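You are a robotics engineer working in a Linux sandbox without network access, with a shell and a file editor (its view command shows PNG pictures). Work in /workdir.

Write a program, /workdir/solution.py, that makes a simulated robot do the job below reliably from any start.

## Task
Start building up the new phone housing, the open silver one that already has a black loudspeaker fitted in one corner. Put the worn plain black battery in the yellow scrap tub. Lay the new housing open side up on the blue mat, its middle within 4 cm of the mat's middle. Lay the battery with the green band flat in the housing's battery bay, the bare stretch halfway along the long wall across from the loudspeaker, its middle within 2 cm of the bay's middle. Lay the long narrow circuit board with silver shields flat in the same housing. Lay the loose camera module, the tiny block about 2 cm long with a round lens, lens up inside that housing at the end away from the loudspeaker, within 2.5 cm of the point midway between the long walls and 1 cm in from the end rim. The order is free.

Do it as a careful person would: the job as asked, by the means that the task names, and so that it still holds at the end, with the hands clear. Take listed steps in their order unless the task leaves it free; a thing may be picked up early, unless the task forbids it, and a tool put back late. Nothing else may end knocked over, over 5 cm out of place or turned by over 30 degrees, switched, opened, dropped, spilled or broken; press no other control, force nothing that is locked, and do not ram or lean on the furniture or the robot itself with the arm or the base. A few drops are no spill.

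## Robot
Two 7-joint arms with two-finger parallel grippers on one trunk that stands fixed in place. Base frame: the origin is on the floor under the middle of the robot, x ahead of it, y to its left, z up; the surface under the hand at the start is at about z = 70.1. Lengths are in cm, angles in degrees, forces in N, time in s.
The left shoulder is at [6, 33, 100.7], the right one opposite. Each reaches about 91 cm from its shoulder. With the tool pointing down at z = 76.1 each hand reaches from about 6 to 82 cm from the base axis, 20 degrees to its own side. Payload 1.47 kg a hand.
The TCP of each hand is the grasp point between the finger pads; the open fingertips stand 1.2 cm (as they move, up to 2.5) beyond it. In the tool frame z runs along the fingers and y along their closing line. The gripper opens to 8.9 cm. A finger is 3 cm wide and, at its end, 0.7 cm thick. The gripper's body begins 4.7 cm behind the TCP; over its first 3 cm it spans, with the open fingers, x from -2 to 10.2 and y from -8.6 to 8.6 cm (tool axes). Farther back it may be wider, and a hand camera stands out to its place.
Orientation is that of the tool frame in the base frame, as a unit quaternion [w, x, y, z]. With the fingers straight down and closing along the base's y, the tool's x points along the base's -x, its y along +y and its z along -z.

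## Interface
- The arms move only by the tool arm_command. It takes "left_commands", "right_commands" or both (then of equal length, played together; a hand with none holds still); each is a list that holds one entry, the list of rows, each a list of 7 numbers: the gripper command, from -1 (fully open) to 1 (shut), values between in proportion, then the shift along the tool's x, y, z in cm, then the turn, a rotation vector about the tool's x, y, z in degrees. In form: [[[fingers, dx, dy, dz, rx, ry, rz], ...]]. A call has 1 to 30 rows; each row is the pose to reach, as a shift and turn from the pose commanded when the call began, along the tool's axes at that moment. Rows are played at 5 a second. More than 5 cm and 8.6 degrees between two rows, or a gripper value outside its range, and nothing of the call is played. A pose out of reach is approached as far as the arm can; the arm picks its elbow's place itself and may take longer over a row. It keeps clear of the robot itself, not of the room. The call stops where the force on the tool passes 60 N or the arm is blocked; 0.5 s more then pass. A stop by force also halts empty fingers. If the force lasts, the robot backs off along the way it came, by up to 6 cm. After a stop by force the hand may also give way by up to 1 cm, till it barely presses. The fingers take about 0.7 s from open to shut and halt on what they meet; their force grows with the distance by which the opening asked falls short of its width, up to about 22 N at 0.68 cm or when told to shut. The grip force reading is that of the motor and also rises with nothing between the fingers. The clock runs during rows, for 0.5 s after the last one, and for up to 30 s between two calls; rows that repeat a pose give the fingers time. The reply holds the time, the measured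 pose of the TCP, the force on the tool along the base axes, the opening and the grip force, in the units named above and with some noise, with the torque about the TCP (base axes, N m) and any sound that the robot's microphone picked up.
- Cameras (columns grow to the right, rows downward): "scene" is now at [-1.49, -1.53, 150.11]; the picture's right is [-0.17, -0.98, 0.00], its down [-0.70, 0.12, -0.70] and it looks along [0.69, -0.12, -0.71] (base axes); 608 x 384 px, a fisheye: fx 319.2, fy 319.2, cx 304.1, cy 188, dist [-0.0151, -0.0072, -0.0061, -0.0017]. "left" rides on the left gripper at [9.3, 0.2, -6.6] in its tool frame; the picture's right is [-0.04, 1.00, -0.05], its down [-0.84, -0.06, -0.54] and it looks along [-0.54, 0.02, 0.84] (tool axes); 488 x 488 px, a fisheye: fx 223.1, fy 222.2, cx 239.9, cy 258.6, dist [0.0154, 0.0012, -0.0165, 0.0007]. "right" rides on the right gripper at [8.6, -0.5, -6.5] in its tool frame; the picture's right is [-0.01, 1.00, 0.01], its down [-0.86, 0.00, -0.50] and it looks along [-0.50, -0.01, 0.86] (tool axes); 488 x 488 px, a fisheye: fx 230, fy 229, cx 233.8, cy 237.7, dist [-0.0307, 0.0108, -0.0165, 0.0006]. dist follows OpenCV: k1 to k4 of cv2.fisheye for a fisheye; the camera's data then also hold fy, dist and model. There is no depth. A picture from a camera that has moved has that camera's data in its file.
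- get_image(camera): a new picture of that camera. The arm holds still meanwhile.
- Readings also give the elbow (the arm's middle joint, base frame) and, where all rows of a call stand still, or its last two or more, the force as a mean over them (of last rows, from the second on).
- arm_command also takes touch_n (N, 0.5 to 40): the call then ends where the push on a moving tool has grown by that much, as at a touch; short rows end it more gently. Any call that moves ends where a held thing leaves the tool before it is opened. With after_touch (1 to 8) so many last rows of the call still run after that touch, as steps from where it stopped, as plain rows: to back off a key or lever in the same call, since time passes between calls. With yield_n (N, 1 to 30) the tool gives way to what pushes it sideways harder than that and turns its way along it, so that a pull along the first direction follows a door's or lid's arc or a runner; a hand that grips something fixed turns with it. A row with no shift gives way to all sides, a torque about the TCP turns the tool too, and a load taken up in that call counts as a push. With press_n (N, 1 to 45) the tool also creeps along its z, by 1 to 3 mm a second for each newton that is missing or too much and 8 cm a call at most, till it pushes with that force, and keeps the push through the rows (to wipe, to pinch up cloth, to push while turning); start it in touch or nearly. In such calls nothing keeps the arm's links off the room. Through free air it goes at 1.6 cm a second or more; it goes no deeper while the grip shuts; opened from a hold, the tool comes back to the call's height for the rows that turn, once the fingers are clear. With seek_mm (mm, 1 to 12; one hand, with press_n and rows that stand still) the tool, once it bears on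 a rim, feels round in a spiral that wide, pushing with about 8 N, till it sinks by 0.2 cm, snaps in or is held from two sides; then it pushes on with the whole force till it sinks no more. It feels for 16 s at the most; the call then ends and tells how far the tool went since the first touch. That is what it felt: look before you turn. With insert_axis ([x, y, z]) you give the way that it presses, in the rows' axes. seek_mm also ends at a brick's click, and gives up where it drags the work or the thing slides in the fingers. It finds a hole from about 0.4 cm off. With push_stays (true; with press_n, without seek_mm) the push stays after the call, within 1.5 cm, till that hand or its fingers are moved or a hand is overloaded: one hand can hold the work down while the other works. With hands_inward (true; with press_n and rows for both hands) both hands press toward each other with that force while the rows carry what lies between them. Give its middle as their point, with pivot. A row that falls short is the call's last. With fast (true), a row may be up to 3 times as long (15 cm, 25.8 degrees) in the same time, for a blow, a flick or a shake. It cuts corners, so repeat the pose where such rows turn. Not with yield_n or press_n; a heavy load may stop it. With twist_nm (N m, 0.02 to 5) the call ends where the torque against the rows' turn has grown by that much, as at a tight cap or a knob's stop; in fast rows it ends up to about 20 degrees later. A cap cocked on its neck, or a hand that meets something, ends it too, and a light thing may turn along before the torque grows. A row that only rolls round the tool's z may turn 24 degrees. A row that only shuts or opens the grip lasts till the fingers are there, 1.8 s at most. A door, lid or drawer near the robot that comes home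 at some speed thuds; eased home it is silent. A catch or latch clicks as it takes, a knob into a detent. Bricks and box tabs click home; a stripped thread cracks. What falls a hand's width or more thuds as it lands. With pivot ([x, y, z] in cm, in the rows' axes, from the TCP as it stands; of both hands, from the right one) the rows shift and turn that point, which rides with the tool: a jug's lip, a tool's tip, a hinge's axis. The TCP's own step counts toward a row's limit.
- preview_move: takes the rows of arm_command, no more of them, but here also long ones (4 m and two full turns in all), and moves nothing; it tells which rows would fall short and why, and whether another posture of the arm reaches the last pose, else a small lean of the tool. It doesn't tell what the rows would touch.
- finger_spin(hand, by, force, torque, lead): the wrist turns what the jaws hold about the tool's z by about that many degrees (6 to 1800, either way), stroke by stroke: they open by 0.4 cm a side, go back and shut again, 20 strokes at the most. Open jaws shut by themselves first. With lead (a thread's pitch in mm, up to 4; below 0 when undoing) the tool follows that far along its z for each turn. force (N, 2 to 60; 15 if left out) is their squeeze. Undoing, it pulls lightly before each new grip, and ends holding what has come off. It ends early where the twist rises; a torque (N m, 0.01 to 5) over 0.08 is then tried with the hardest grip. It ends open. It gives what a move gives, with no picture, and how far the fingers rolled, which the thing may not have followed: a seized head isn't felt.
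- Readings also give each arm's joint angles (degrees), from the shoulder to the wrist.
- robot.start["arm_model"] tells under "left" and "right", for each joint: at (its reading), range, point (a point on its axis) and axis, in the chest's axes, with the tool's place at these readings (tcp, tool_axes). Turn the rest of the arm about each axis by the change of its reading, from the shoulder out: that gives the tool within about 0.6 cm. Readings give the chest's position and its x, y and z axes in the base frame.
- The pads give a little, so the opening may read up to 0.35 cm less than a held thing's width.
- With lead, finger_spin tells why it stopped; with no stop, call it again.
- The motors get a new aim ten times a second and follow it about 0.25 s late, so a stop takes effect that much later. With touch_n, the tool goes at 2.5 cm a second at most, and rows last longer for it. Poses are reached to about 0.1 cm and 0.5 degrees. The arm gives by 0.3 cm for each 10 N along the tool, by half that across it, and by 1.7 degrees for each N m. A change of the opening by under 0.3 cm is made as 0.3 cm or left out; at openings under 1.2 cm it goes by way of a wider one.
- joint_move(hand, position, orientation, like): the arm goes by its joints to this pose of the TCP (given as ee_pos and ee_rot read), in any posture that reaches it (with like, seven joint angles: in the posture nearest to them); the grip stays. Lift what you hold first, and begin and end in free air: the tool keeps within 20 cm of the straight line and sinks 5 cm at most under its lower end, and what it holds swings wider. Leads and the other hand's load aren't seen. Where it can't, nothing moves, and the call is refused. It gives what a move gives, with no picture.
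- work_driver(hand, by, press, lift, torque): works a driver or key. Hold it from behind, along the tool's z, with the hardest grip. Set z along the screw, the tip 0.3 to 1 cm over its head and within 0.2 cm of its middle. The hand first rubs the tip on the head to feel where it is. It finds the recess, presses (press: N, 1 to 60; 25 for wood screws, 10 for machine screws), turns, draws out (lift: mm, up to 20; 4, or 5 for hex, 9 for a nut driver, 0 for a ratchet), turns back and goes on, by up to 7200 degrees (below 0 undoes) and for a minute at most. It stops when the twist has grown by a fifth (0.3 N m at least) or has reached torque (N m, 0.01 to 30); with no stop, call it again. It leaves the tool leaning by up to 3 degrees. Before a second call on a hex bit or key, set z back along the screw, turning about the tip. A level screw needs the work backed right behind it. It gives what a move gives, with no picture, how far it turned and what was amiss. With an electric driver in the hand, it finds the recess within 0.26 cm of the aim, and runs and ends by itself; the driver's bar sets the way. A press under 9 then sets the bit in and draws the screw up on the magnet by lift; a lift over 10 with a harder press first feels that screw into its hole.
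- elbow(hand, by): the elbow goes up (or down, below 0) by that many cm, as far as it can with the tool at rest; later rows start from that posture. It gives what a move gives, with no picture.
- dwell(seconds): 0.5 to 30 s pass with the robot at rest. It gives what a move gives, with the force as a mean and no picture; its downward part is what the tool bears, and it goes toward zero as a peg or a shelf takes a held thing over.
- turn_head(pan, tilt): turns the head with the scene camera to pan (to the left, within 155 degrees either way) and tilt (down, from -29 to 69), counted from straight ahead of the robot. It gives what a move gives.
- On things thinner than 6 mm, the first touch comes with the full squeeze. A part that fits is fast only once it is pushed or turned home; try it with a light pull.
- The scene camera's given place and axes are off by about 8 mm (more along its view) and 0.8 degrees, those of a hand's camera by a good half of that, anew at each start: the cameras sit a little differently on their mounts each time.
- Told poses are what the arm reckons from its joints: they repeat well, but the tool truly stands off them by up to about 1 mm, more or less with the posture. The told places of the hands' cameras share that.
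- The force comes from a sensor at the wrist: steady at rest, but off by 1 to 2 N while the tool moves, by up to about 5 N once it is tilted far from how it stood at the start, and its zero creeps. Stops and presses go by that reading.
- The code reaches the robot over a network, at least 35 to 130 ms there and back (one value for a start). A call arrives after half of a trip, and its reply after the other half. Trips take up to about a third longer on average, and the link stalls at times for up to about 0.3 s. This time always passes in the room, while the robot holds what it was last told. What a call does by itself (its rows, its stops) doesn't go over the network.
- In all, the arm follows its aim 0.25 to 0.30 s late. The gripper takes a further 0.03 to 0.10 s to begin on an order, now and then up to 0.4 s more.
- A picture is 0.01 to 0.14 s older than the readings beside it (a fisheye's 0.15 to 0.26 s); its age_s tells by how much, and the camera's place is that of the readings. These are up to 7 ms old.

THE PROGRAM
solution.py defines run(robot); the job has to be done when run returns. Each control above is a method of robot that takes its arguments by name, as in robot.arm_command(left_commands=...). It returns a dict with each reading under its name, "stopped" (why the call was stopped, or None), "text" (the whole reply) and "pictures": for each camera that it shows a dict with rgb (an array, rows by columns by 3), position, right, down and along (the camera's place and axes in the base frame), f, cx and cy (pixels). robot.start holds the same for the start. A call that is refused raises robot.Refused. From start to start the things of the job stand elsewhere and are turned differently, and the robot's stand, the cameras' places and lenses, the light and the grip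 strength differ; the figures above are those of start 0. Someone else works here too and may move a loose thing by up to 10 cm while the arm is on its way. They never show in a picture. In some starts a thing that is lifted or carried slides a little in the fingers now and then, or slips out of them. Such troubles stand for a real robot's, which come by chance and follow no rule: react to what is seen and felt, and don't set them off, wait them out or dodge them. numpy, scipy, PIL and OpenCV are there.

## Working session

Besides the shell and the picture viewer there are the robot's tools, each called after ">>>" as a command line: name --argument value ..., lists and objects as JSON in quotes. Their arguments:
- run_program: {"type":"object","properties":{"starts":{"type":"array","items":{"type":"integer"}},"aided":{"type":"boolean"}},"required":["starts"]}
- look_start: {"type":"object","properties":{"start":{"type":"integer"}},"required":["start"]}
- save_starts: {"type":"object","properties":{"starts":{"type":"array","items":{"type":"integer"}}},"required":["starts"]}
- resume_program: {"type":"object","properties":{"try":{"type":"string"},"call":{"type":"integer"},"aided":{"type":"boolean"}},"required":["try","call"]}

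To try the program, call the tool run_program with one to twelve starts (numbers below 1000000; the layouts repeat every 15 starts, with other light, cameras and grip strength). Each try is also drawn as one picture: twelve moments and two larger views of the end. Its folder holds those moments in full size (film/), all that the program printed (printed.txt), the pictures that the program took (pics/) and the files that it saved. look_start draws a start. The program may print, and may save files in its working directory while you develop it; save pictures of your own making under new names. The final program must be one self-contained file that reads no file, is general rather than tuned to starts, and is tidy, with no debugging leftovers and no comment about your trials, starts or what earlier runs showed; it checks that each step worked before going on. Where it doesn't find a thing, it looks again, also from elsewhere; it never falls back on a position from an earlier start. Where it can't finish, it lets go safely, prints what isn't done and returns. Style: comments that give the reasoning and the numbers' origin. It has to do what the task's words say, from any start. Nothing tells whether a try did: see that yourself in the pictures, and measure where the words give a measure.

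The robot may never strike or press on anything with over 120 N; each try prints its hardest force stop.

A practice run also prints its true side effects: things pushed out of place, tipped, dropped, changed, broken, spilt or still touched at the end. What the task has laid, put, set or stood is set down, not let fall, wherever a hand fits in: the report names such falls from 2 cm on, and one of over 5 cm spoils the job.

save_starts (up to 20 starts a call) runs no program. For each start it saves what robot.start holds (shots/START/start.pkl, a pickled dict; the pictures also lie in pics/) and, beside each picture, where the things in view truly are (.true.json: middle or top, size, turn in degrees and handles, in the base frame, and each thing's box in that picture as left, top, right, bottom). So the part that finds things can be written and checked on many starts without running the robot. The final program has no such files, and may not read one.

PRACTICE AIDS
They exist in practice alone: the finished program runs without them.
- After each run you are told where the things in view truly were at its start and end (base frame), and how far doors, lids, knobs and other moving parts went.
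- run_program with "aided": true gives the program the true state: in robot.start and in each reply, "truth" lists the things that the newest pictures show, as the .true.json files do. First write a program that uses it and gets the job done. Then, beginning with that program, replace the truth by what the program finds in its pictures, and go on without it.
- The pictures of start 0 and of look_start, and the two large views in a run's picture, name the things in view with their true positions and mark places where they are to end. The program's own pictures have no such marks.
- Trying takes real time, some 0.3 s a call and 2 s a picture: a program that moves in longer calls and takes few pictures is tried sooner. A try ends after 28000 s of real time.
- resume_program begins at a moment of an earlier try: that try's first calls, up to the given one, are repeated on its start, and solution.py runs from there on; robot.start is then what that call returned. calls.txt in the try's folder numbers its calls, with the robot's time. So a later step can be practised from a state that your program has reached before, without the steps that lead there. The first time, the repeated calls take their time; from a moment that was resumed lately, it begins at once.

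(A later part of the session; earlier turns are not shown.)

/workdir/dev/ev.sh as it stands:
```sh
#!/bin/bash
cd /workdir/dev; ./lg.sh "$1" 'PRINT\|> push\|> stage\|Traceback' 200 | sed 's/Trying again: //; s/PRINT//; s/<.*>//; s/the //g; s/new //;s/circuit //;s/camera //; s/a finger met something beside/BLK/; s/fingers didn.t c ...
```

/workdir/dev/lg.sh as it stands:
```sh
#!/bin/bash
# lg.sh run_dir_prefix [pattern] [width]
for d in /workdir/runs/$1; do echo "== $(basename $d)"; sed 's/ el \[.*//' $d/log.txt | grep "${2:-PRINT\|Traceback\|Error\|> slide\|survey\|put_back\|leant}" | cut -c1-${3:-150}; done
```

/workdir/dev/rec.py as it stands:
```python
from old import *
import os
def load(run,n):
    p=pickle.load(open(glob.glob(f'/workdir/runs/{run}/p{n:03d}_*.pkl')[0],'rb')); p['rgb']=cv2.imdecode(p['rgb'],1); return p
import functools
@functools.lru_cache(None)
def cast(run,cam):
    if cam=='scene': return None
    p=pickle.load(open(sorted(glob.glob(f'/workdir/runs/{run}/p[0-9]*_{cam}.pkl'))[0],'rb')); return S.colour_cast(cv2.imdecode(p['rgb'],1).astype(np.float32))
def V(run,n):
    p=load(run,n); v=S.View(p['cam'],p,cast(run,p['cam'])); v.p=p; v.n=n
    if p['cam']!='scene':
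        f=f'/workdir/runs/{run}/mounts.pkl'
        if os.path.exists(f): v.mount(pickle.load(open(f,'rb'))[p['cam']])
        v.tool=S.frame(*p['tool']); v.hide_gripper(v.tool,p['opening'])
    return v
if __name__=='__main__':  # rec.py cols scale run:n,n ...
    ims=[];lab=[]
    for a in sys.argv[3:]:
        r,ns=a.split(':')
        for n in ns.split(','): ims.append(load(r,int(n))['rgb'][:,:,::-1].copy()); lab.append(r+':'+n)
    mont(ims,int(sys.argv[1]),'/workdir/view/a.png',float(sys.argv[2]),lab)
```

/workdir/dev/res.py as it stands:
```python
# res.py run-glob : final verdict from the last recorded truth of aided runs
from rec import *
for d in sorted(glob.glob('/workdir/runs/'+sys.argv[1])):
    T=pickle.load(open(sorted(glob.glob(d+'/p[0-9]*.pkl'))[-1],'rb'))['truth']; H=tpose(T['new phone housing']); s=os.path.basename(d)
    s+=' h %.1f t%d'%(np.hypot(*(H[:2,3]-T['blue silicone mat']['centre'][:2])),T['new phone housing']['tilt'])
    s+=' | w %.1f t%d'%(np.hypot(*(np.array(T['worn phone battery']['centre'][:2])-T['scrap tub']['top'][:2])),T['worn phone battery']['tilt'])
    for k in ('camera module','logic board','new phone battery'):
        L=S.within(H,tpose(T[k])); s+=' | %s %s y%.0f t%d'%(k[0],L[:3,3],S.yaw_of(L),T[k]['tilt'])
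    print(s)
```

>>> run_program --starts '[251,252,253,254,255,256,257,258]' --aided true

```text
start 251: the program ran to its end; ended at 664 s after 461 calls; force stops 0; side effects: none; picture: runs/035_start251/film.png
truly, at the start (base frame, cm): worn phone battery middle [52.0, -0.1, 71.0], turned -80.0 degrees; scrap tub top [64.0, -25.3, 71.0], turned 12.0 degrees; new phone housing middle [40.7, 26.8, 74.0], turned -77.0 degrees; blue silicone mat middle [48.0, 11.5, 70.8], turned -86.0 degrees; new phone battery middle [74.9, 4.1, 70.8], turned -61.0 degrees; new housing battery bay top [39.8, 27.9, 73.8], turned -77.0 degrees; logic board middle [73.6, -4.2, 70.7], turned 139.0 degrees; camera module middle [60.0, 20.9, 71.1], turned 105.0 degrees; new housing bracket seat top [47.2, 28.7, 73.8], turned -77.0 degrees; yellow scrap tub middle [64.0, -25.3, 73.0], turned 12.0 degrees; tool case lid middle [41.9, 26.3, 73.5], turned to -0.0 degrees (shut 0.0, open 178.0); new loudspeaker middle [58.8, 27.4, 71.0], turned 5.0 degrees; bamboo probe stick middle [45.8, 24.0, 71.3], turned 104.0 degrees; clear tool case middle [41.9, 26.4, 71.9], turned -78.0 degrees; faceted silver screwdriver middle [42.9, 25.3, 71.6], turned -72.0 degrees; small red and white brush middle [46.1, 23.3, 71.4], turned 102.0 degrees
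truly, at the end (base frame, cm): worn phone battery middle [52.0, -0.1, 71.0], turned -80.0 degrees; scrap tub top [64.0, -25.3, 71.0], turned 12.0 degrees; new phone housing middle [47.8, 11.4, 71.2], turned -161.0 degrees; blue silicone mat middle [48.1, 11.5, 70.8], turned -86.0 degrees; new phone battery middle [48.7, 12.8, 71.1], turned -161.0 degrees; new housing battery bay top [48.9, 12.4, 70.9], turned -161.0 degrees; logic board middle [47.1, 8.7, 71.2], turned -161.0 degrees; camera module middle [49.4, 6.7, 71.2], turned 109.0 degrees; new housing bracket seat top [50.4, 5.1, 70.9], turned -161.0 degrees; tool case lid middle [42.0, 26.2, 73.5], turned to -0.0 degrees (shut 0.0, open 178.0); teal driver swivel cap middle [38.1, 24.9, 71.7], turned to -0.0 degrees (shut 0.0, open 360.0); ribbed silver screwdriver middle [44.0, 28.7, 71.7], turned -67.0 degrees; teal screwdriver middle [43.8, 27.3, 71.7], turned -68.0 degrees; faceted driver swivel cap middle [37.1, 23.3, 71.6], turned to -0.0 degrees (shut 0.0, open 360.0); clear tool case middle [42.0, 26.3, 71.9], turned -78.0 degrees; faceted silver screwdriver middle [43.0, 25.2, 71.6], turned -72.0 degrees
truly, parts that move: tool case lid turns from 0 (shut) to 178 (open) degrees: -0 at the start, -0 to -0 on the way, -0 at the end; tweezer leg turns from 0 (shut) to 3 (open) degrees: -0 at the start, -0 to -0 on the way, -0 at the end; clear drawer slides from -42 (shut) to 130 (open) mm: 0 at the start, 0 to 0 on the way, 0 at the end; black ringed driver swivel cap turns from 0 (shut) to 360 (open) degrees: -0 at the start, -0 to -0 on the way, -0 at the end; blue ringed driver swivel cap turns from 0 (shut) to 360 (open) degrees: 0 at the start, 0 to 0 on the way, 0 at the end; faceted driver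 swivel cap turns from 0 (shut) to 360 (open) degrees: -0 at the start, -0 to -0 on the way, -0 at the end; teal driver swivel cap turns from 0 (shut) to 360 (open) degrees: -0 at the start, -0 to -0 on the way, -0 at the end; ribbed driver swivel cap turns from 0 (shut) to 360 (open) degrees: -0 at the start, -0 to -0 on the way, -0 at the end
Done: all five parts were seen in their places.

start 252: the program ran to its end; ended at 677 s after 454 calls; force stops 0; side effects: none; picture: runs/035_start252/film.png
truly, at the start (base frame, cm): worn phone battery middle [54.1, -9.3, 71.6], turned 104.0 degrees; scrap tub top [58.8, -33.9, 71.6], turned 80.0 degrees; new phone housing middle [48.1, 19.6, 74.6], turned -88.0 degrees; blue silicone mat middle [52.3, 3.2, 71.5], turned -97.0 degrees; new phone battery middle [66.0, -26.4, 71.4], turned -94.0 degrees; new housing battery bay top [47.5, 20.9, 74.4], turned -88.0 degrees; logic board middle [82.3, 2.5, 71.3], turned 97.0 degrees; new housing bracket seat top [54.9, 20.3, 74.4], turned -88.0 degrees; new charging board middle [41.1, 20.4, 74.6], turned -88.0 degrees; tool case lid middle [49.2, 18.9, 74.1], turned to -0.0 degrees (shut 0.0, open 178.0); cracked loudspeaker middle [42.9, 17.1, 74.5], turned -88.0 degrees; clear tool case middle [49.2, 19.0, 72.5], turned -89.0 degrees; faceted silver screwdriver middle [50.0, 17.7, 72.3], turned -83.0 degrees; small red and white brush middle [52.7, 15.1, 72.1], turned 91.0 degrees; bamboo probe stick middle [52.6, 15.9, 71.9], turned 92.0 degrees; pale green cable tie middle [49.2, 30.7, 68.5], turned 131.0 degrees
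truly, at the end (base frame, cm): worn phone battery middle [54.1, -9.3, 71.6], turned 104.0 degrees; scrap tub top [58.7, -34.0, 71.7], turned 80.0 degrees; new phone housing middle [52.3, 2.9, 71.8], turned -172.0 degrees; blue silicone mat middle [52.3, 3.2, 71.5], turned -97.0 degrees; new phone battery middle [53.5, 4.1, 71.7], turned 7.0 degrees; new housing battery bay top [53.5, 3.7, 71.6], turned -172.0 degrees; logic board middle [51.1, 0.6, 71.8], turned -172.0 degrees; camera module middle [53.0, -2.0, 71.9], turned 98.0 degrees; new housing bracket seat top [53.6, -3.8, 71.6], turned -172.0 degrees; tweezer leg middle [40.1, -16.9, 72.0], turned to -0.0 degrees (shut 0.0, open 3.0); ribbed driver swivel cap middle [45.6, 19.6, 72.3], turned to 0.0 degrees (shut 0.0, open 360.0); curved tweezers middle [41.0, -17.0, 71.7], turned -31.0 degrees; tool case lid middle [49.3, 18.8, 74.1], turned to -0.0 degrees (shut 0.0, open 178.0); teal driver swivel cap middle [45.1, 18.3, 72.3], turned to 0.0 degrees (shut 0.0, open 360.0); faceted driver swivel cap middle [43.9, 16.9, 72.2], turned to 0.0 degrees (shut 0.0, open 360.0); blue ringed driver swivel cap middle [42.0, -15.5, 72.2], turned to 0.0 degrees (shut 0.0, open 360.0)
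truly, parts that move: tool case lid turns from 0 (shut) to 178 (open) degrees: -0 at the start, -0 to -0 on the way, -0 at the end; blue ringed driver swivel cap turns from 0 (shut) to 360 (open) degrees: 0 at the start, 0 to 0 on the way, 0 at the end; tweezer leg turns from 0 (shut) to 3 (open) degrees: -0 at the start, -0 to -0 on the way, -0 at the end; black ringed driver swivel cap turns from 0 (shut) to 360 (open) degrees: -0 at the start, -0 to -0 on the way, -0 at the end; clear drawer slides from -42 (shut) to 130 (open) mm: 0 at the start, 0 to 0 on the way, 0 at the end; faceted driver swivel cap turns from 0 (shut) to 360 (open) degrees: 0 at the start, 0 to 0 on the way, 0 at the end; teal driver swivel cap turns from 0 (shut) to 360 (open) degrees: 0 at the start, 0 to 0 on the way, 0 at the end; ribbed driver swivel cap turns from 0 (shut) to 360 (open) degrees: 0 at the start, 0 to 0 on the way, 0 at the end
Done: all five parts were seen in their places.

start 253: the program ran to its end; ended at 609 s after 420 calls; force stops 0; side effects: none; picture: runs/035_start253/film.png
truly, at the start (base frame, cm): worn phone battery middle [50.8, -4.7, 70.4], turned -108.0 degrees; scrap tub top [59.9, -41.2, 70.3], turned 81.0 degrees; new phone housing middle [45.1, 23.6, 73.4], turned -88.0 degrees; blue silicone mat middle [49.4, 7.2, 70.2], turned -97.0 degrees; new phone battery middle [61.5, -24.0, 70.1], turned -84.0 degrees; new housing battery bay top [44.5, 24.9, 73.2], turned -88.0 degrees; logic board middle [74.3, 6.9, 70.1], turned 109.0 degrees; camera module middle [62.3, 14.3, 70.5], turned 98.0 degrees; new housing bracket seat top [51.9, 24.2, 73.2], turned -88.0 degrees; cable bracket middle [59.4, -7.1, 70.3], turned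 -85.0 degrees; tool case lid middle [46.3, 22.9, 72.9], turned to -0.0 degrees (shut 0.0, open 178.0); alcohol damper pot middle [76.0, -14.0, 71.5], turned -69.0 degrees; vibration motor middle [61.0, 1.9, 70.4], turned -87.0 degrees; brass screwdriver with a blue ring middle [45.2, -10.8, 70.9], turned -83.0 degrees; new charging board middle [38.1, 24.4, 73.3], turned -88.0 degrees; cracked loudspeaker middle [39.9, 21.1, 73.3], turned -88.0 degrees
truly, at the end (base frame, cm): worn phone battery middle [50.8, -4.7, 70.4], turned -108.0 degrees; scrap tub top [59.9, -41.2, 70.3], turned 81.0 degrees; new phone housing middle [49.2, 7.1, 70.6], turned -172.0 degrees; blue silicone mat middle [49.4, 7.2, 70.2], turned -97.0 degrees; new phone battery middle [50.7, 8.3, 70.5], turned 8.0 degrees; new housing battery bay top [50.5, 7.8, 70.3], turned -172.0 degrees; logic board middle [47.9, 4.7, 70.6], turned -172.0 degrees; camera module middle [49.9, 2.1, 70.6], turned 98.0 degrees; new housing bracket seat top [50.5, 0.4, 70.3], turned -172.0 degrees; ribbed driver swivel cap middle [42.7, 23.6, 71.1], turned to -0.0 degrees (shut 0.0, open 360.0); tool case lid middle [46.3, 22.8, 72.9], turned to -0.0 degrees (shut 0.0, open 178.0); teal driver swivel cap middle [42.2, 22.3, 71.0], turned to -0.0 degrees (shut 0.0, open 360.0); faceted driver swivel cap middle [40.9, 20.9, 71.0], turned to -0.0 degrees (shut 0.0, open 360.0); ribbed silver screwdriver middle [48.8, 24.8, 71.1], turned -79.0 degrees; clear tool case middle [46.3, 22.9, 71.3], turned -90.0 degrees; teal screwdriver middle [48.3, 23.5, 71.0], turned -80.0 degrees
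truly, parts that move: tool case lid turns from 0 (shut) to 178 (open) degrees: -0 at the start, -0 to -0 on the way, -0 at the end; blue ringed driver swivel cap turns from 0 (shut) to 360 (open) degrees: 0 at the start, 0 to 0 on the way, 0 at the end; teal driver swivel cap turns from 0 (shut) to 360 (open) degrees: -0 at the start, -0 to -0 on the way, -0 at the end; faceted driver swivel cap turns from 0 (shut) to 360 (open) degrees: 0 at the start, 0 to 0 on the way, -0 at the end; tweezer leg turns from 0 (shut) to 3 (open) degrees: -0 at the start, -0 to -0 on the way, -0 at the end; black ringed driver swivel cap turns from 0 (shut) to 360 (open) degrees: -0 at the start, -0 to -0 on the way, 0 at the end; ribbed driver swivel cap turns from 0 (shut) to 360 (open) degrees: -0 at the start, -0 to -0 on the way, -0 at the end
Done: all five parts were seen in their places.

start 254: the program ran to its end; ended at 607 s after 406 calls; force stops 0; side effects: none; picture: runs/035_start254/film.png
truly, at the start (base frame, cm): worn phone battery middle [50.7, -5.8, 70.7], turned 96.0 degrees; scrap tub top [63.4, -30.4, 70.7], turned -179.0 degrees; new phone housing middle [42.3, 22.6, 73.7], turned -84.0 degrees; blue silicone mat middle [47.8, 6.5, 70.5], turned -93.0 degrees; new phone battery middle [70.9, -12.8, 70.4], turned -78.0 degrees; new housing battery bay top [41.6, 23.8, 73.5], turned -84.0 degrees; logic board middle [67.4, -2.4, 70.4], turned -176.0 degrees; camera module middle [60.6, 14.2, 70.8], turned -41.0 degrees; new housing bracket seat top [49.1, 23.7, 73.5], turned -84.0 degrees; tool case lid middle [43.5, 22.0, 73.2], turned to -0.0 degrees (shut 0.0, open 178.0); cracked loudspeaker middle [37.3, 19.7, 73.6],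 turned -84.0 degrees; faceted silver screwdriver middle [44.4, 20.8, 71.3], turned -79.0 degrees; clear tool case middle [43.5, 22.0, 71.6], turned -85.0 degrees; new charging board middle [35.3, 22.8, 73.6], turned -84.0 degrees; cable bracket middle [58.8, -7.0, 70.6], turned -80.0 degrees; bamboo probe stick middle [47.1, 19.2, 71.0], turned 97.0 degrees
truly, at the end (base frame, cm): worn phone battery middle [50.7, -5.8, 70.7], turned 96.0 degrees; scrap tub top [63.4, -30.4, 70.7], turned -179.0 degrees; new phone housing middle [46.3, 5.6, 70.9], turned -168.0 degrees; blue silicone mat middle [47.8, 6.5, 70.5], turned -93.0 degrees; new phone battery middle [47.3, 6.7, 70.8], turned 11.0 degrees; new housing battery bay top [47.5, 6.5, 70.6], turned -168.0 degrees; logic board middle [45.6, 2.9, 70.9], turned -166.0 degrees; camera module middle [47.2, 1.0, 70.9], turned -79.0 degrees; new housing bracket seat top [48.1, -0.9, 70.6], turned -168.0 degrees; tool case lid middle [43.7, 21.5, 73.1], turned to -0.0 degrees (shut 0.0, open 178.0); ribbed driver swivel cap middle [40.1, 22.0, 71.2], turned to -1.9 degrees (shut 0.0, open 360.0); teal driver swivel cap middle [39.7, 20.6, 71.2], turned to -0.7 degrees (shut 0.0, open 360.0); pale green cable tie middle [42.6, 33.7, 67.5], turned 135.0 degrees; ribbed silver screwdriver middle [46.1, 23.6, 71.2], turned -75.0 degrees; faceted driver swivel cap middle [38.5, 19.2, 71.2], turned to 0.1 degrees (shut 0.0, open 360.0); teal screwdriver middle [45.7, 22.2, 71.2], turned -75.0 degrees
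truly, parts that move: tool case lid turns from 0 (shut) to 178 (open) degrees: -0 at the start, -0 to -0 on the way, -0 at the end; blue ringed driver swivel cap turns from 0 (shut) to 360 (open) degrees: 0 at the start, 0 to 0 on the way, 0 at the end; tweezer leg turns from 0 (shut) to 3 (open) degrees: -0 at the start, -0 to -0 on the way, -0 at the end; faceted driver swivel cap turns from 0 (shut) to 360 (open) degrees: 0 at the start, 0 to 0.1 on the way, 0.1 at the end; black ringed driver swivel cap turns from 0 (shut) to 360 (open) degrees: -0 at the start, -0 to -0 on the way, -0 at the end; clear drawer slides from -42 (shut) to 130 (open) mm: 0 at the start, 0 to 0 on the way, 0 at the end; teal driver swivel cap turns from 0 (shut) to 360 (open) degrees: -0.7 at the start, -0.7 to -0.7 on the way, -0.7 at the end; ribbed driver swivel cap turns from 0 (shut) to 360 (open) degrees: -1.9 at the start, -1.9 to -1.9 on the way, -1.9 at the end
Done: all five parts were seen in their places.

start 255: the program ran to its end; ended at 730 s after 538 calls; force stops 0; side effects: none; picture: runs/035_start255/film.png
truly, at the start (base frame, cm): worn phone battery middle [57.0, 2.7, 70.5], turned 107.0 degrees; scrap tub top [87.9, -29.2, 70.5], turned -76.0 degrees; new phone housing middle [46.5, 32.6, 73.5], turned -79.0 degrees; blue silicone mat middle [53.7, 14.6, 70.3], turned -87.0 degrees; new phone battery middle [83.0, -17.5, 70.2], turned -79.0 degrees; new housing battery bay top [45.6, 33.8, 73.3], turned -79.0 degrees; logic board middle [79.4, 20.0, 70.2], turned 125.0 degrees; camera module middle [65.5, 23.1, 70.6], turned 130.0 degrees; new housing bracket seat top [53.1, 34.2, 73.3], turned -79.0 degrees; tweezer leg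 middle [45.1, -7.3, 70.9], turned to -0.0 degrees (shut 0.0, open 3.0); blue ringed driver swivel cap middle [46.8, -5.6, 71.0], turned to 0.0 degrees (shut 0.0, open 360.0); curved tweezers middle [46.0, -7.3, 70.6], turned -20.0 degrees; brass screwdriver with a blue ring middle [52.7, -3.8, 71.0], turned -73.0 degrees; cracked loudspeaker middle [41.7, 29.3, 73.4], turned -79.0 degrees; tool case lid middle [47.7, 32.0, 73.0], turned to -0.0 degrees (shut 0.0, open 178.0); new charging board middle [39.4, 32.3, 73.5], turned -79.0 degrees
truly, at the end (base frame, cm): worn phone battery middle [57.0, 2.7, 70.5], turned 107.0 degrees; scrap tub top [87.9, -29.2, 70.5], turned -76.0 degrees; new phone housing middle [53.7, 14.5, 70.7], turned -162.0 degrees; blue silicone mat middle [53.7, 14.6, 70.3], turned -87.0 degrees; new phone battery middle [54.6, 15.8, 70.6], turned 18.0 degrees; new housing battery bay top [54.7, 15.5, 70.4], turned -162.0 degrees; logic board middle [52.9, 12.0, 70.7], turned -163.0 degrees; camera module middle [55.3, 9.7, 70.7], turned 109.0 degrees; new housing bracket seat top [56.2, 8.2, 70.4], turned -162.0 degrees; tool case lid middle [47.7, 32.0, 73.0], turned to -0.0 degrees (shut 0.0, open 178.0); ribbed driver swivel cap middle [44.0, 32.3, 71.2], turned to -0.0 degrees (shut 0.0, open 360.0); teal driver swivel cap middle [43.7, 30.9, 71.1], turned to -0.0 degrees (shut 0.0, open 360.0); faceted driver swivel cap middle [42.7, 29.3, 71.1], turned to 0.0 degrees (shut 0.0, open 360.0); clear tool case middle [47.7, 32.1, 71.4], turned -81.0 degrees; ribbed silver screwdriver middle [49.9, 34.4, 71.2], turned -70.0 degrees; faceted silver screwdriver middle [48.7, 31.0, 71.1], turned -75.0 degrees
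truly, parts that move: tweezer leg turns from 0 (shut) to 3 (open) degrees: -0 at the start, -0 to -0 on the way, -0 at the end; blue ringed driver swivel cap turns from 0 (shut) to 360 (open) degrees: 0 at the start, 0 to 0 on the way, 0 at the end; tool case lid turns from 0 (shut) to 178 (open) degrees: -0 at the start, -0 to -0 on the way, -0 at the end; faceted driver swivel cap turns from 0 (shut) to 360 (open) degrees: 0 at the start, 0 to 0 on the way, 0 at the end; teal driver swivel cap turns from 0 (shut) to 360 (open) degrees: -0 at the start, -0 to -0 on the way, -0 at the end; black ringed driver swivel cap turns from 0 (shut) to 360 (open) degrees: -0 at the start, -0 to -0 on the way, -0 at the end; clear drawer slides from -42 (shut) to 130 (open) mm: 0 at the start, 0 to 0 on the way, 0 at the end; ribbed driver swivel cap turns from 0 (shut) to 360 (open) degrees: -0 at the start, -0 to -0 on the way, -0 at the end
Done: all five parts were seen in their places.

start 256: the program ran to its end; ended at 780 s after 584 calls; force stops 0; side effects: none; picture: runs/035_start256/film.png
truly, at the start (base frame, cm): worn phone battery middle [49.4, 0.2, 70.3], turned 81.0 degrees; scrap tub top [68.3, -29.3, 70.2], turned -40.0 degrees; new phone housing middle [39.5, 28.5, 73.3], turned -78.0 degrees; blue silicone mat middle [46.5, 12.0, 70.1], turned -91.0 degrees; new phone battery middle [70.4, -15.8, 70.0], turned -96.0 degrees; new housing battery bay top [38.6, 29.6, 73.0], turned -78.0 degrees; logic board middle [72.3, 8.5, 70.0], turned -174.0 degrees; camera module middle [58.8, 20.1, 70.4], turned -85.0 degrees; new housing bracket seat top [46.0, 30.3, 73.1], turned -78.0 degrees; brass screwdriver with a blue ring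 middle [44.3, -6.3, 70.8], turned -77.0 degrees; cable bracket middle [58.1, -1.1, 70.2], turned -78.0 degrees; blue ringed driver swivel cap middle [38.3, -7.7, 70.8], turned to 0.0 degrees (shut 0.0, open 360.0); tweezer leg middle [36.5, -9.3, 70.7], turned to -0.0 degrees (shut 0.0, open 3.0); curved tweezers middle [37.4, -9.3, 70.3], turned -24.0 degrees; vibration motor middle [58.7, 8.1, 70.3], turned -80.0 degrees; tool case lid middle [40.7, 28.0, 72.8], turned to -0.0 degrees (shut 0.0, open 178.0)
truly, at the end (base frame, cm): worn phone battery middle [49.1, 0.2, 70.3], turned 80.0 degrees; scrap tub top [68.3, -29.3, 70.2], turned -40.0 degrees; new phone housing middle [44.6, 11.8, 70.4], turned -166.0 degrees; blue silicone mat middle [46.3, 12.0, 70.1], turned -91.0 degrees; new phone battery middle [45.7, 13.0, 70.4], turned 14.0 degrees; new housing battery bay top [45.8, 12.6, 70.2], turned -166.0 degrees; logic board middle [43.7, 9.2, 70.5], turned -167.0 degrees; camera module middle [45.7, 7.0, 70.5], turned -76.0 degrees; new housing bracket seat top [46.6, 5.2, 70.2], turned -166.0 degrees; tool case lid middle [40.6, 27.9, 72.8], turned to -0.0 degrees (shut 0.0, open 178.0); ribbed driver swivel cap middle [36.9, 28.0, 70.9], turned to -0.0 degrees (shut 0.0, open 360.0); teal driver swivel cap middle [36.6, 26.7, 70.9], turned to -0.0 degrees (shut 0.0, open 360.0); ribbed silver screwdriver middle [42.7, 30.4, 71.0], turned -68.0 degrees; faceted driver swivel cap middle [35.6, 25.1, 70.9], turned to -0.0 degrees (shut 0.0, open 360.0); teal screwdriver middle [42.5, 28.9, 70.9], turned -69.0 degrees; clear tool case middle [40.6, 28.0, 71.2], turned -79.0 degrees
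truly, parts that move: blue ringed driver swivel cap turns from 0 (shut) to 360 (open) degrees: 0 at the start, 0 to 0 on the way, -0 at the end; tweezer leg turns from 0 (shut) to 3 (open) degrees: -0 at the start, -0 to -0 on the way, -0 at the end; tool case lid turns from 0 (shut) to 178 (open) degrees: -0 at the start, -0 to -0 on the way, -0 at the end; teal driver swivel cap turns from 0 (shut) to 360 (open) degrees: -0 at the start, -0 to -0 on the way, -0 at the end; faceted driver swivel cap turns from 0 (shut) to 360 (open) degrees: 0 at the start, 0 to 0 on the way, -0 at the end; black ringed driver swivel cap turns from 0 (shut) to 360 (open) degrees: -0 at the start, -0 to 2.2 on the way, 2.2 at the end; ribbed driver swivel cap turns from 0 (shut) to 360 (open) degrees: 0 at the start, 0 to 0 on the way, -0 at the end; clear drawer slides from -42 (shut) to 130 (open) mm: 0 at the start, 0 to 0 on the way, 0 at the end
Done: all five parts were seen in their places.

start 257: the program ran to its end; ended at 653 s after 438 calls; force stops 0; side effects: none; picture: runs/035_start257/film.png
truly, at the start (base frame, cm): worn phone battery middle [50.1, -0.8, 71.0], turned -90.0 degrees; scrap tub top [65.7, -21.5, 71.0], turned 113.0 degrees; new phone housing middle [43.1, 28.5, 74.1], turned -77.0 degrees; blue silicone mat middle [47.6, 11.3, 70.9], turned -94.0 degrees; new phone battery middle [72.3, 5.2, 70.8], turned -99.0 degrees; new housing battery bay top [42.2, 29.6, 73.8], turned -77.0 degrees; logic board middle [70.8, 13.0, 70.7], turned -113.0 degrees; new housing bracket seat top [49.6, 30.4, 73.9], turned -77.0 degrees; tool case lid middle [44.4, 28.0, 73.5], turned to -0.0 degrees (shut 0.0, open 178.0); cracked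 loudspeaker middle [38.5, 25.0, 73.9], turned -77.0 degrees; new charging board middle [36.1, 27.9, 74.0], turned -77.0 degrees; faceted silver screwdriver middle [45.4, 27.0, 71.7], turned -72.0 degrees; clear tool case middle [44.3, 28.1, 72.0], turned -78.0 degrees; small red and white brush middle [48.5, 25.0, 71.5], turned 102.0 degrees; brass screwdriver with a blue ring middle [44.5, -6.9, 71.6], turned -80.0 degrees; bamboo probe stick middle [48.3, 25.7, 71.4], turned 104.0 degrees
truly, at the end (base frame, cm): worn phone battery middle [50.1, -0.8, 71.0], turned -90.0 degrees; scrap tub top [65.7, -21.5, 71.0], turned 113.0 degrees; new phone housing middle [47.4, 11.3, 71.2], turned -169.0 degrees; blue silicone mat middle [47.6, 11.3, 70.9], turned -94.0 degrees; new phone battery middle [48.3, 12.5, 71.1], turned -168.0 degrees; new housing battery bay top [48.5, 12.2, 71.0], turned -169.0 degrees; logic board middle [46.3, 8.9, 71.2], turned -170.0 degrees; camera module middle [48.5, 6.5, 71.2], turned -79.0 degrees; new housing bracket seat top [49.1, 4.8, 71.0], turned -169.0 degrees; tool case lid middle [44.4, 27.9, 73.5], turned to -0.0 degrees (shut 0.0, open 178.0); ribbed driver swivel cap middle [40.7, 28.0, 71.7], turned to 0.0 degrees (shut 0.0, open 360.0); teal driver swivel cap middle [40.4, 26.6, 71.7], turned to -0.0 degrees (shut 0.0, open 360.0); faceted driver swivel cap middle [39.5, 25.0, 71.6], turned to 0.0 degrees (shut 0.0, open 360.0); ribbed silver screwdriver middle [46.4, 30.4, 71.8], turned -67.0 degrees; clear tool case middle [44.4, 28.0, 72.0], turned -78.0 degrees; teal screwdriver middle [46.2, 28.9, 71.7], turned -68.0 degrees
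truly, parts that move: tool case lid turns from 0 (shut) to 178 (open) degrees: -0 at the start, -0 to -0 on the way, -0 at the end; blue ringed driver swivel cap turns from 0 (shut) to 360 (open) degrees: 0 at the start, 0 to 0 on the way, 0 at the end; tweezer leg turns from 0 (shut) to 3 (open) degrees: -0 at the start, -0 to -0 on the way, -0 at the end; clear drawer slides from -42 (shut) to 130 (open) mm: 0 at the start, 0 to 0 on the way, 0 at the end; black ringed driver swivel cap turns from 0 (shut) to 360 (open) degrees: -0 at the start, -0 to -0 on the way, -0 at the end; faceted driver swivel cap turns from 0 (shut) to 360 (open) degrees: 0 at the start, 0 to 0 on the way, 0 at the end; teal driver swivel cap turns from 0 (shut) to 360 (open) degrees: -0 at the start, -0 to -0 on the way, -0 at the end; ribbed driver swivel cap turns from 0 (shut) to 360 (open) degrees: 0 at the start, 0 to 0 on the way, 0 at the end
Done: all five parts were seen in their places.

start 258: the program ran to its end; ended at 666 s after 425 calls; force stops 0; side effects: none; picture: runs/035_start258/film.png
truly, at the start (base frame, cm): worn phone battery middle [57.0, 1.7, 70.6], turned 88.0 degrees; scrap tub top [74.7, -20.2, 70.6], turned 23.0 degrees; new phone housing middle [49.2, 30.8, 73.6], turned -86.0 degrees; blue silicone mat middle [54.3, 13.9, 70.4], turned -92.0 degrees; new phone battery middle [78.1, 1.4, 70.4], turned -68.0 degrees; new housing battery bay top [48.5, 32.0, 73.4], turned -86.0 degrees; logic board middle [76.4, 8.6, 70.3], turned 122.0 degrees; new housing bracket seat top [55.9, 31.7, 73.4], turned -86.0 degrees; tweezer leg middle [43.8, -7.1, 71.0], turned to -0.0 degrees (shut 0.0, open 3.0); curved tweezers middle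 [44.7, -7.2, 70.7], turned -26.0 degrees; brass screwdriver with a blue ring middle [51.7, -4.4, 71.2], turned -78.0 degrees; new charging board middle [42.1, 31.3, 73.6], turned -86.0 degrees; cracked loudspeaker middle [44.0, 28.1, 73.5], turned -86.0 degrees; tool case lid middle [50.3, 30.1, 73.1], turned to -0.0 degrees (shut 0.0, open 178.0); faceted silver screwdriver middle [51.2, 29.0, 71.3], turned -81.0 degrees; clear tool case middle [50.3, 30.2, 71.5], turned -87.0 degrees
truly, at the end (base frame, cm): worn phone battery middle [57.0, 1.7, 70.6], turned 88.0 degrees; scrap tub top [74.7, -20.2, 70.6], turned 23.0 degrees; new phone housing middle [54.3, 13.9, 70.8], turned -167.0 degrees; blue silicone mat middle [54.3, 13.9, 70.4], turned -92.0 degrees; new phone battery middle [55.2, 15.2, 70.7], turned 13.0 degrees; new housing battery bay top [55.4, 14.8, 70.6], turned -167.0 degrees; logic board middle [53.2, 11.4, 70.8], turned -165.0 degrees; camera module middle [55.5, 9.0, 70.8], turned -77.0 degrees; new housing bracket seat top [56.2, 7.4, 70.6], turned -167.0 degrees; ribbed driver swivel cap middle [46.7, 30.7, 71.3], turned to -0.0 degrees (shut 0.0, open 360.0); faceted driver swivel cap middle [45.0, 27.9, 71.2], turned to -0.0 degrees (shut 0.0, open 360.0); teal driver swivel cap middle [46.2, 29.4, 71.3], turned to -0.0 degrees (shut 0.0, open 360.0); tool case lid middle [50.3, 30.1, 73.1], turned to -0.0 degrees (shut 0.0, open 178.0); clear tool case middle [50.3, 30.1, 71.5], turned -87.0 degrees; faceted silver screwdriver middle [51.2, 28.9, 71.3], turned -81.0 degrees; ribbed silver screwdriver middle [52.7, 32.2, 71.3], turned -76.0 degrees
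truly, parts that move: tweezer leg turns from 0 (shut) to 3 (open) degrees: -0 at the start, -0 to -0 on the way, -0 at the end; tool case lid turns from 0 (shut) to 178 (open) degrees: -0 at the start, -0 to -0 on the way, -0 at the end; black ringed driver swivel cap turns from 0 (shut) to 360 (open) degrees: -0 at the start, -0 to -0 on the way, -0 at the end; clear drawer slides from -42 (shut) to 130 (open) mm: 0 at the start, 0 to 0 on the way, 0 at the end; blue ringed driver swivel cap turns from 0 (shut) to 360 (open) degrees: 0 at the start, 0 to 0 on the way, 0 at the end; faceted driver swivel cap turns from 0 (shut) to 360 (open) degrees: -0 at the start, -0 to -0 on the way, -0 at the end; teal driver swivel cap turns from 0 (shut) to 360 (open) degrees: -0 at the start, -0 to -0 on the way, -0 at the end; ribbed driver swivel cap turns from 0 (shut) to 360 (open) degrees: -0 at the start, -0 to -0 on the way, -0 at the end
Done: all five parts were seen in their places.
```

```bash
cd /workdir/dev && ./ev.sh '035*' 700; python3 res.py '035*' 2>&1 | tail -9; cp -r ../src ../src_v035
```

```text
035_start251: 174 DROP board 11.74;177 board SLIP;251 DROP board 6.09;254 board SLIP;369 DROP bat 5.14;372 bat SLIP;461 DONE;
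035_start252: 171 DROP board 20.33;174 board SLIP;234 DROP board 14.93;237 board SLIP;359 DROP bat 18.36;362 bat SLIP;454 DONE;
035_start253: 172 DROP board 7.12;175 board SLIP;246 DROP board 4.57;249 board SLIP;391 DROP bat 0.60;394 bat SLIP;405 sl bat 90 0.57;420 DONE;
035_start254: 178 DROP board 3.65;181 board SLIP;191 > stage board ];211 DROP board 9.40;214 board SLIP;258 DROP bat 5.62;261 bat SLIP;406 DONE;
035_start255: 166 MISS board alone;233 MISS board alone;309 DROP board 1.24;312 board SLIP;322 > stage board ];343 DROP board 1.09;346 board SLIP;446 DROP bat 14.97;449 bat SLIP;538 DONE;
035_start256: 170 DROP board 7.83;173 board SLIP;243 DROP board 1.52;246 board SLIP;361 bat SLIP;439 DROP bat 5.25;442 bat SLIP;584 DONE;
035_start257: 174 DROP board 2.48;177 board SLIP;187 > stage board ];271 DROP board 3.52;274 board SLIP;298 MISS board alone;390 DROP bat 2.55;393 bat SLIP;438 DONE;
035_start258: 172 DROP board 8.93;175 board SLIP;248 DROP board 7.12;251 board SLIP;375 DROP bat 1.59;378 bat SLIP;425 DONE;

035_start251 h 0.3 t0 | w 27.9 t0 | c [ 4.96 -0.02  0.1 ] y-90 t0 | l [ 2.33 -1.54  0.2 ] y0 t4 | n [-1.03  1.31  0.1 ] y0 t0
035_start252 h 0.3 t0 | w 25.1 t0 | c [4.95 0.01 0.15] y-90 t0 | l [ 2.11 -1.51  0.2 ] y-0 t5 | n [-1.02  1.36  0.1 ] y179 t0
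035_start253 h 0.2 t0 | w 37.6 t0 | c [ 5.05 -0.    0.1 ] y-90 t0 | l [ 2.2  -1.62  0.2 ] y-0 t4 | n [-0.98  1.65  0.1 ] y180 t0
035_start254 h 1.7 t0 | w 27.7 t0 | c [ 4.69 -0.08  0.1 ] y89 t0 | l [ 2.5  -1.25  0.2 ] y2 t6 | n [-0.87  1.21  0.1 ] y179 t0
035_start255 h 0.1 t0 | w 44.4 t0 | c [5.06 0.04 0.05] y-89 t0 | l [ 2.13 -1.53  0.2 ] y-1 t4 | n [-0.96  1.26  0.1 ] y-180 t0
035_start256 h 1.7 t0 | w 35.2 t0 | c [ 4.92 -0.09  0.2 ] y90 t0 | l [ 2.31 -1.5   0.3 ] y-1 t4 | n [-0.9   1.36  0.2 ] y-180 t0
035_start257 h 0.2 t0 | w 25.9 t0 | c [4.92 0.16 0.1 ] y90 t0 | l [ 2.15 -1.54  0.2 ] y-1 t4 | n [-1.01  1.11  0.1 ] y1 t0
035_start258 h 0.0 t0 | w 28.2 t0 | c [5.04 0.07 0.1 ] y90 t0 | l [ 2.19 -1.63  0.2 ] y2 t5 | n [-1.06  1.17  0.1 ] y-180 t0
```

```bash
cd /workdir && cat src/12_things.py
```

```text
def is_blue(rgb):
    red, green, blue = np.moveaxis(rgb, -1, 0)
    return (red < 0.58 * blue) & (green > red + 10) & (blue > 0.9 * green) & (blue > 35)


def is_yellow(rgb):
    red, green, blue = np.moveaxis(rgb, -1, 0)
    return (blue < 0.5 * red) & (green > blue + 0.22 * red) & (green < red) & (red > 40)


def greenness(rgb):
    return (rgb[1] - max(rgb[0], 0.8 * rgb[2])) / (rgb[1] + 30)


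def goldness(view, pose, u, v):
    """How golden the most golden sixth of a square of 1 cm is."""
    rgb = view.sample(apply(pose @ level(u, v), Sheet(1, 1, 0.08, 0.2).points))[0]
    red, green, blue = np.moveaxis(rgb, -1, 0)
    return np.percentile((np.minimum(red, 1.3 * green) - blue) / (rgb.max(axis=2) + 30), 84)


def saturation(rgb):
    return np.ptp(rgb) / (rgb.max() + 30)


def colour_at(view, pose, u, v, length, width, height):
    points = apply(pose @ level(u, v), Sheet(length, width, min(length, width) / 6, height).points)
    return np.median(view.sample(points)[0], axis=(0, 1))


def plainest(views, pose):
    """The views in the order of how near and how nearly from above they show a place."""
    points = apply(pose, Sheet(4, 4, 2).points)
    return sorted(views, key=lambda view: -np.mean(view.sample(points)[1] * view.steepness(points)) ** 3
                  / np.linalg.norm(place_of(view.pose) - place_of(pose)))


def shows_lens(view, pose):
    """Whether there is silver all round a dark lens, and a colourless cable."""
    angle, radius = np.meshgrid(np.arange(8) * np.pi / 4, np.linspace(0.1, 0.45, 8))
    rings = np.dstack([radius * np.cos(angle) - 0.46, radius * np.sin(angle), 0 * angle + 0.45])
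    rgb = view.sample(apply(pose, rings))[0]
    lens, block = np.median(rgb[:3].mean(axis=2)), rgb[4:].min(axis=2).max(axis=0)
    cable = colour_at(view, pose, 0.5, 0, 0.4, 0.3, 0.15)
    return block.min() > 1.15 * lens + 10 and saturation(cable) < 0.35


def has_marks(part, views, pose):
    """Tells a part by its colours from other things with like edges."""
    views = plainest(views, pose)[:2]
    view = views[0]
    if part is MODULE:
        return any(shows_lens(view, pose) for view in views)
    if part is HOUSING:  # a black loudspeaker round a grey cover: the old housing has none
        def contrast(sign):
            one, cover, other = (colour_at(view, pose, sign * u, sign * -2.7, 0.7, 0.7, 0.4).mean()
                                 for u in (-6.9, -5.45, -4.0))
            return cover / (max(one, other) + 9)
        return contrast(1) > max(1.15, contrast(-1))
    if part is BOARD:  # gold connectors beside colourless shields; glare can bleach one or the other
        gold = [[goldness(view, pose, u, v) - max(abs(goldness(view, pose, shield, -0.87)) for shield in (-3.6, 2.2))
                 for u, v in ((-4.7, -0.87), (3.4, -0.87), (4.0, 0.8))] for view in views]
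        return np.max(gold, axis=0).mean() > 0.07
    # A battery is black (grey levels of 45 to 85); the worn one has no green, even just beyond its ends.
    black = [colour_at(view, pose, u, 0, 1.5, 3.4, 0.35) for u in (-3.5, -1, 1.5)]
    stripes = [3.5] if part is NEW_BATTERY else np.linspace(-5.5, 5.5, 12)
    green = max(greenness(colour_at(view, pose, u, 0, 0.5, 3.6, 0.35)) for u in stripes) - greenness(black[1])
    return (all(rgb.mean() < 125 and saturation(rgb) < 0.3 for rgb in black)
            and (green > 0.1) == (part is NEW_BATTERY))


def outlines(mask):
    return cv2.findContours(mask.astype(np.uint8), cv2.RETR_EXTERNAL, cv2.CHAIN_APPROX_NONE)[0]


def filled(mask):
    closed = cv2.morphologyEx(mask.astype(np.uint8), cv2.MORPH_CLOSE, square(2))
    return cv2.drawContours(closed, outlines(closed), -1, 1, cv2.FILLED)


def boxes(mask, sheet, centre, radius):
    """Pose (u along it), length and width of each blob in a mask, largest first, without
    appendages thinner than twice `radius`."""
    disc = cv2.getStructuringElement(cv2.MORPH_ELLIPSE, square(radius / sheet.cell).shape)
    solid = cv2.morphologyEx(filled(mask), cv2.MORPH_OPEN, disc)
    for outline in sorted(outlines(solid), key=cv2.contourArea, reverse=True):
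        (column, row), size, yaw = cv2.minAreaRect(outline)
        pose = centre @ level(sheet.u[0] + column * sheet.cell, sheet.v[0] + row * sheet.cell, 0,
                              yaw + 90 * (size[1] > size[0]))
        yield pose, max(size) * sheet.cell, min(size) * sheet.cell


def colour_share(test, views, points):
    """For each point, the share of the views that see it in which it has a colour."""
    hits, total = 0, 1e-6
    for view in views:
        rgb, clear = view.sample(points)
        weight = clear * view.steepness(points) ** 4
        hits, total = hits + weight * test(cv2.blur(rgb, (3, 3))), total + weight
    return hits / total


def find_mat(views, height):
    """The mat's pose (x away from the robot, y along it), its depth and its length, or None."""
    sheet, centre = Sheet(80, 120, 0.25), level(55, 0, height)
    blue = colour_share(is_blue, views, apply(centre, sheet.points)) > 0.4
    for pose, length, depth in boxes(blue, sheet, centre, 1.5):
        if length * depth > 700:  # about half of the mat's 45 x 30 cm
            return level(*place_of(pose), wrap(2 * (yaw_of(pose) - 90)) / 2), depth, length
    return None


TUB_HEIGHT = 4.5  # give or take 0.3


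def find_tubs(views, centre, span, slack=0):
    """Pose, length and width of what is yellow and about 14 x 8.5 cm. On the plane of the rim
    all views agree on its outline; from one side only, it looks up to `slack` larger."""
    sheet = Sheet(span, span, span / 300, TUB_HEIGHT)
    yellow = colour_share(lambda rgb: filled(is_yellow(rgb)), views, apply(centre, sheet.points)) > 0.9
    return [box for box in boxes(yellow, sheet, centre, 2.6)  # printed suns and brass tools are thinner
            if 11 < box[1] < 17 + slack and 6.5 < box[2] < 11 + slack]


def follow_tub(views, pose, length, width):
    """The pose of a tub of known size, even with a battery on its rim, if it is still near there."""
    shape = Patch(-length / 2, length / 2, -width / 2, width / 2, 0, TUB_HEIGHT, BLACK, 1.0)
    tub = Part("the tub", length, width, 2 * TUB_HEIGHT, 0.35, (shape,), (), ())  # compared at half height: its rim
    score, pose = fit(tub.outline, views, pose, LYING)
    return pose if score > 0.5 else None


def silhouette(view, pose, length, width, height):
    """The pixels that a box covers."""
    corners = product(np.linspace(-0.5, 0.5, 7) * length, np.linspace(-0.5, 0.5, 5) * width, (0, height))
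    hull = cv2.convexHull(view.pixels(apply(pose, list(corners))).round().astype(np.int32))
    return cv2.fillConvexPoly(np.zeros(view.grey.shape, np.uint8), hull, 1) > 0


def tall_points(views, centre, length, width):
    """Points of the bench where something stands over 1.5 cm tall. An edge lies at the height
    at which the views agree best about it; glare and shadows agree at none."""
    sheet, blur, agreement = Sheet(length, width, 0.15), 1.3, []
    points = apply(centre, sheet.points)
    for height in np.arange(0, 5.3, 0.4):
        field, energy, total = 0, 0, 1  # as if one more view showed nothing: a few agree by chance
        for view in views:
            grey, clear = view.sample(points + height * UP, "grey")
            seen, weight = edges(grey, blur), cv2.erode(clear, square(2 * blur)) * view.steepness(points)
            field, energy, total = field + seen * weight[..., None], energy + power(seen) * weight, total + weight
        shared, whole = (cv2.GaussianBlur(sums / total, (0, 0), 3.3) for sums in (power(field) / total, energy))
        agreement.append(shared / (whole + 0.08))
    agreement = np.array(agreement)
    flat, tall = maximum_filter(agreement[:3].max(axis=0), 3), agreement[4:-1].max(axis=0)
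    return points[(tall == maximum_filter(agreement.max(axis=0), 7)) & (tall > np.maximum(flat + 0.2, 0.3))]


# ------------------------------------------------------------------------------- calibration

def match_spot(spot, window):
    """Offset (cells) of a small picture from the middle of a larger one, if it is unmistakable."""
    likeness = cv2.matchTemplate(window, spot, cv2.TM_CCOEFF_NORMED)
    _, best, _, (x, y) = cv2.minMaxLoc(likeness)
    reach = len(likeness) // 2
    if best < 0.85 or max(abs(x - reach), abs(y - reach)) == reach:
        return None
    n = likeness[y - 1:y + 2, x - 1:x + 2].copy()
    skew = (n[0, 0] + n[2, 2] - n[0, 2] - n[2, 0]) / 4
    bend = np.array([[n[1, 0] + n[1, 2] - 2 * best, skew], [skew, n[0, 1] + n[2, 1] - 2 * best]])
    likeness[max(y - 4, 0):y + 5, max(x - 4, 0):x + 5] = 0
    if np.linalg.eigvalsh(bend).max() > -0.012 or likeness.max() > best - 0.06:
        return None  # a mere line, or a repeating pattern
    return [x - reach, y - reach] - np.linalg.solve(bend, [n[1, 2] - n[1, 0], n[2, 1] - n[0, 1]]) / 2


def track_corners(views, centre):
    """Rays to corners on the bench that show in three views or more: corners x views x 3,
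    zero where a view doesn't show a corner."""
    sheet = Sheet(56, 70, 0.1)
    points = apply(centre, sheet.points)
    half, reach = 11, 31  # cells: spots of 2.3 cm, sought up to 2 cm off
    tops = []
    for view in views:
        rgb, clear = view.sample(points)
        usable = (clear * view.steepness(points) > 0.62).astype(np.uint8)
        tops.append((cv2.GaussianBlur(rgb, (0, 0), 0.8), cv2.erode(usable, square(half + 1))))
    unused = np.zeros(points.shape[:2], np.uint8)
    unused[reach:-reach, reach:-reach] = 1
    tracks = []
    for top, usable in tops:
        corners = cv2.goodFeaturesToTrack(top.mean(axis=2), 150, 0.004, 14, mask=usable & unused, blockSize=9)
        for x, y in [] if corners is None else corners.reshape(-1, 2).astype(int).tolist():
            spot = top[y - half:y + half + 1, x - half:x + half + 1]
            rays = np.zeros((len(views), 3))
            for ray, view, (other, shown) in zip(rays, views, tops):
                window = other[y - reach:y + reach + 1, x - reach:x + reach + 1]
                offset = match_spot(spot, window) if shown[y, x] else None
                if offset is not None:
                    ray[:] = view.rays(view.pixels(points[y, x] + centre[:3, :2] @ offset * sheet.cell))
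            if rays.any(axis=1).sum() >= 3:
                tracks.append(rays)
                cv2.circle(unused, (x, y), 10, 0, -1)
    return np.array(tracks)


def calibrate(views, centre):
    """Each hand camera's mounting error (some 5 mm and half a degree), by making the rays to
    each corner on the bench meet. None if they can't be made to."""
    rays = track_corners(views, centre)
    if len(rays) < 30:
        return None
    shown = rays.any(axis=2)
    cameras = sorted({view.camera for view in views})
    noise = 0.04  # of a ray's miss, and of where the arm truly stood for a view
    spread = np.r_[np.full(6 * len(cameras), 0.45), np.full(3 * len(views), noise)]

    def mounts(x):
        return dict(zip(cameras, x[:6 * len(cameras)].reshape(-1, 6)))

    def meet(x, weight):
        """By how much each ray misses the point that is nearest to all rays of its corner."""
        for view in views:
            view.mount(mounts(x)[view.camera])
        poses = np.array([view.pose for view in views])
        eyes = poses[:, :3, 3] + x[6 * len(cameras):].reshape(-1, 3)
        along = np.einsum("jab,kjb->kja", poses[:, :3, :3], rays)
        across = np.eye(3) - along[..., None] * along[..., None, :]
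        weighed = across * weight[..., None, None]
        points = np.linalg.solve(weighed.sum(axis=1) + 1e-9 * np.eye(3),
                                 np.einsum("kjab,jb->ka", weighed, eyes)[..., None])[..., 0]
        return np.einsum("kjab,kjb->kja", across, points[:, None] - eyes)

    def residuals(x, weight):
        misses = meet(x, weight) * np.sqrt(weight)[..., None]
        return np.r_[misses[shown].ravel() / noise, x / spread]

    x, weight = np.zeros(len(spread)), shown.astype(float)
    for tolerance in (0.4, 0.15, 0.06, noise):  # false matches lose their weight step by step
        weight = shown / (1 + (meet(x, weight) ** 2).sum(axis=2) / tolerance ** 2) ** 2
        x = least_squares(residuals, x, args=(weight,), method="lm", max_nfev=4 * (len(x) + 1)).x
    misses = np.linalg.norm(meet(x, weight), axis=2)[shown]
    return mounts(x) if np.median(misses) < 2 * noise else None
```

```bash
cd /workdir/dev; python3 tr.py 035_start255 130 345 | cut -c1-220; echo; python3 tr.py 035_start257 175 340 | cut -c1-220
```

```text
f0.22 
143 module T <5.05 0.08 0.22 y-91.2> <5.15 0.01 0.05 y-90.0> 0 
152 board F <2.59 26.51 -0.22 y-72.9> <2.80 26.43 -0.30 y-73.0> 0 boar G(0.3) [' t10.0>'] f0.09 f0.22 f0.82 o2.55  fingers didn't close on|
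194 module T <5.06 0.08 0.18 y-90.7> <5.15 0.01 0.05 y-90.0> 0 
194 board F <1.90 26.24 -0.18 y-72.6> <2.08 26.14 -0.30 y-73.0> 0 boar G(0.3) [' t20.0>'] f-0.04 f0.24 f0.88 f0.84 f0.88 f0.87 f0.86 o2.60  fingers didn't close on|
261 module T <5.05 0.07 0.21 y-90.7> <5.15 0.01 0.05 y-90.0> 0 
261 board F <2.91 26.48 -0.17 y-74.3> <3.02 26.46 -0.30 y-75.0> 0 boar G(-3) [' t20.0>'] f-0.06 f-0.03 f0.61 f0.60 f0.59 f0.59 f0.61 f0.06 o1.80  test drop board 1.24|o0.99  board slipped out of fi|
322 board F <2.43 -0.26 0.32 y-1.0> <2.44 -0.27 0.20 y-1.0> 1 boar G(0.3)  f0.03 f-0.15 f0.47 o1.80  test drop board 1.09|

o1.00  board slipped out of fi|
187 board F <2.28 1.08 0.37 y-0.3 t9.4> <2.27 1.19 0.30 y-0.0> 11 boar G(0.3) [' t5.4>'] f-0.02 f-0.24 f0.26 f-0.01 
238 module T <4.91 0.13 0.16 y90.6> <4.92 0.16 0.10 y90.0> 0 
238 board F <5.89 -9.48 0.06 y30.0> <5.90 -9.50 -0.00 y30.0> 0 boar G(0.3)  f-0.02 f-0.15 f0.44 f-0.04 o1.80  test drop board 3.52|o1.00  board slipped out of fi|
284 module T <4.93 0.16 0.17 y91.7> <4.92 0.16 0.10 y90.0> 0 
284 board F <2.30 -4.88 0.52 y-1.0 t13.3> <2.20 -4.91 0.40 y-0.0> 14 boar G(0.3) [' t9.3>'] f0.03 f-0.14 f0.41 ! stopped in row 2 (left hand): the held o2.55  fingers didn't close on|
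308 module T <4.97 0.12 0.11 y91.6> <4.90 0.07 0.10 y90.0> 0 
308 board F <2.29 -5.27 0.42 y-2.3 t8.7> <2.23 -5.32 0.40 y-2.0> 12 boar G(0.3) [' t4.7>', ' t20.0>'] f-0.04 f-0.31 f0.26 f0.28 f0.24 f0.26 f0.28 
```

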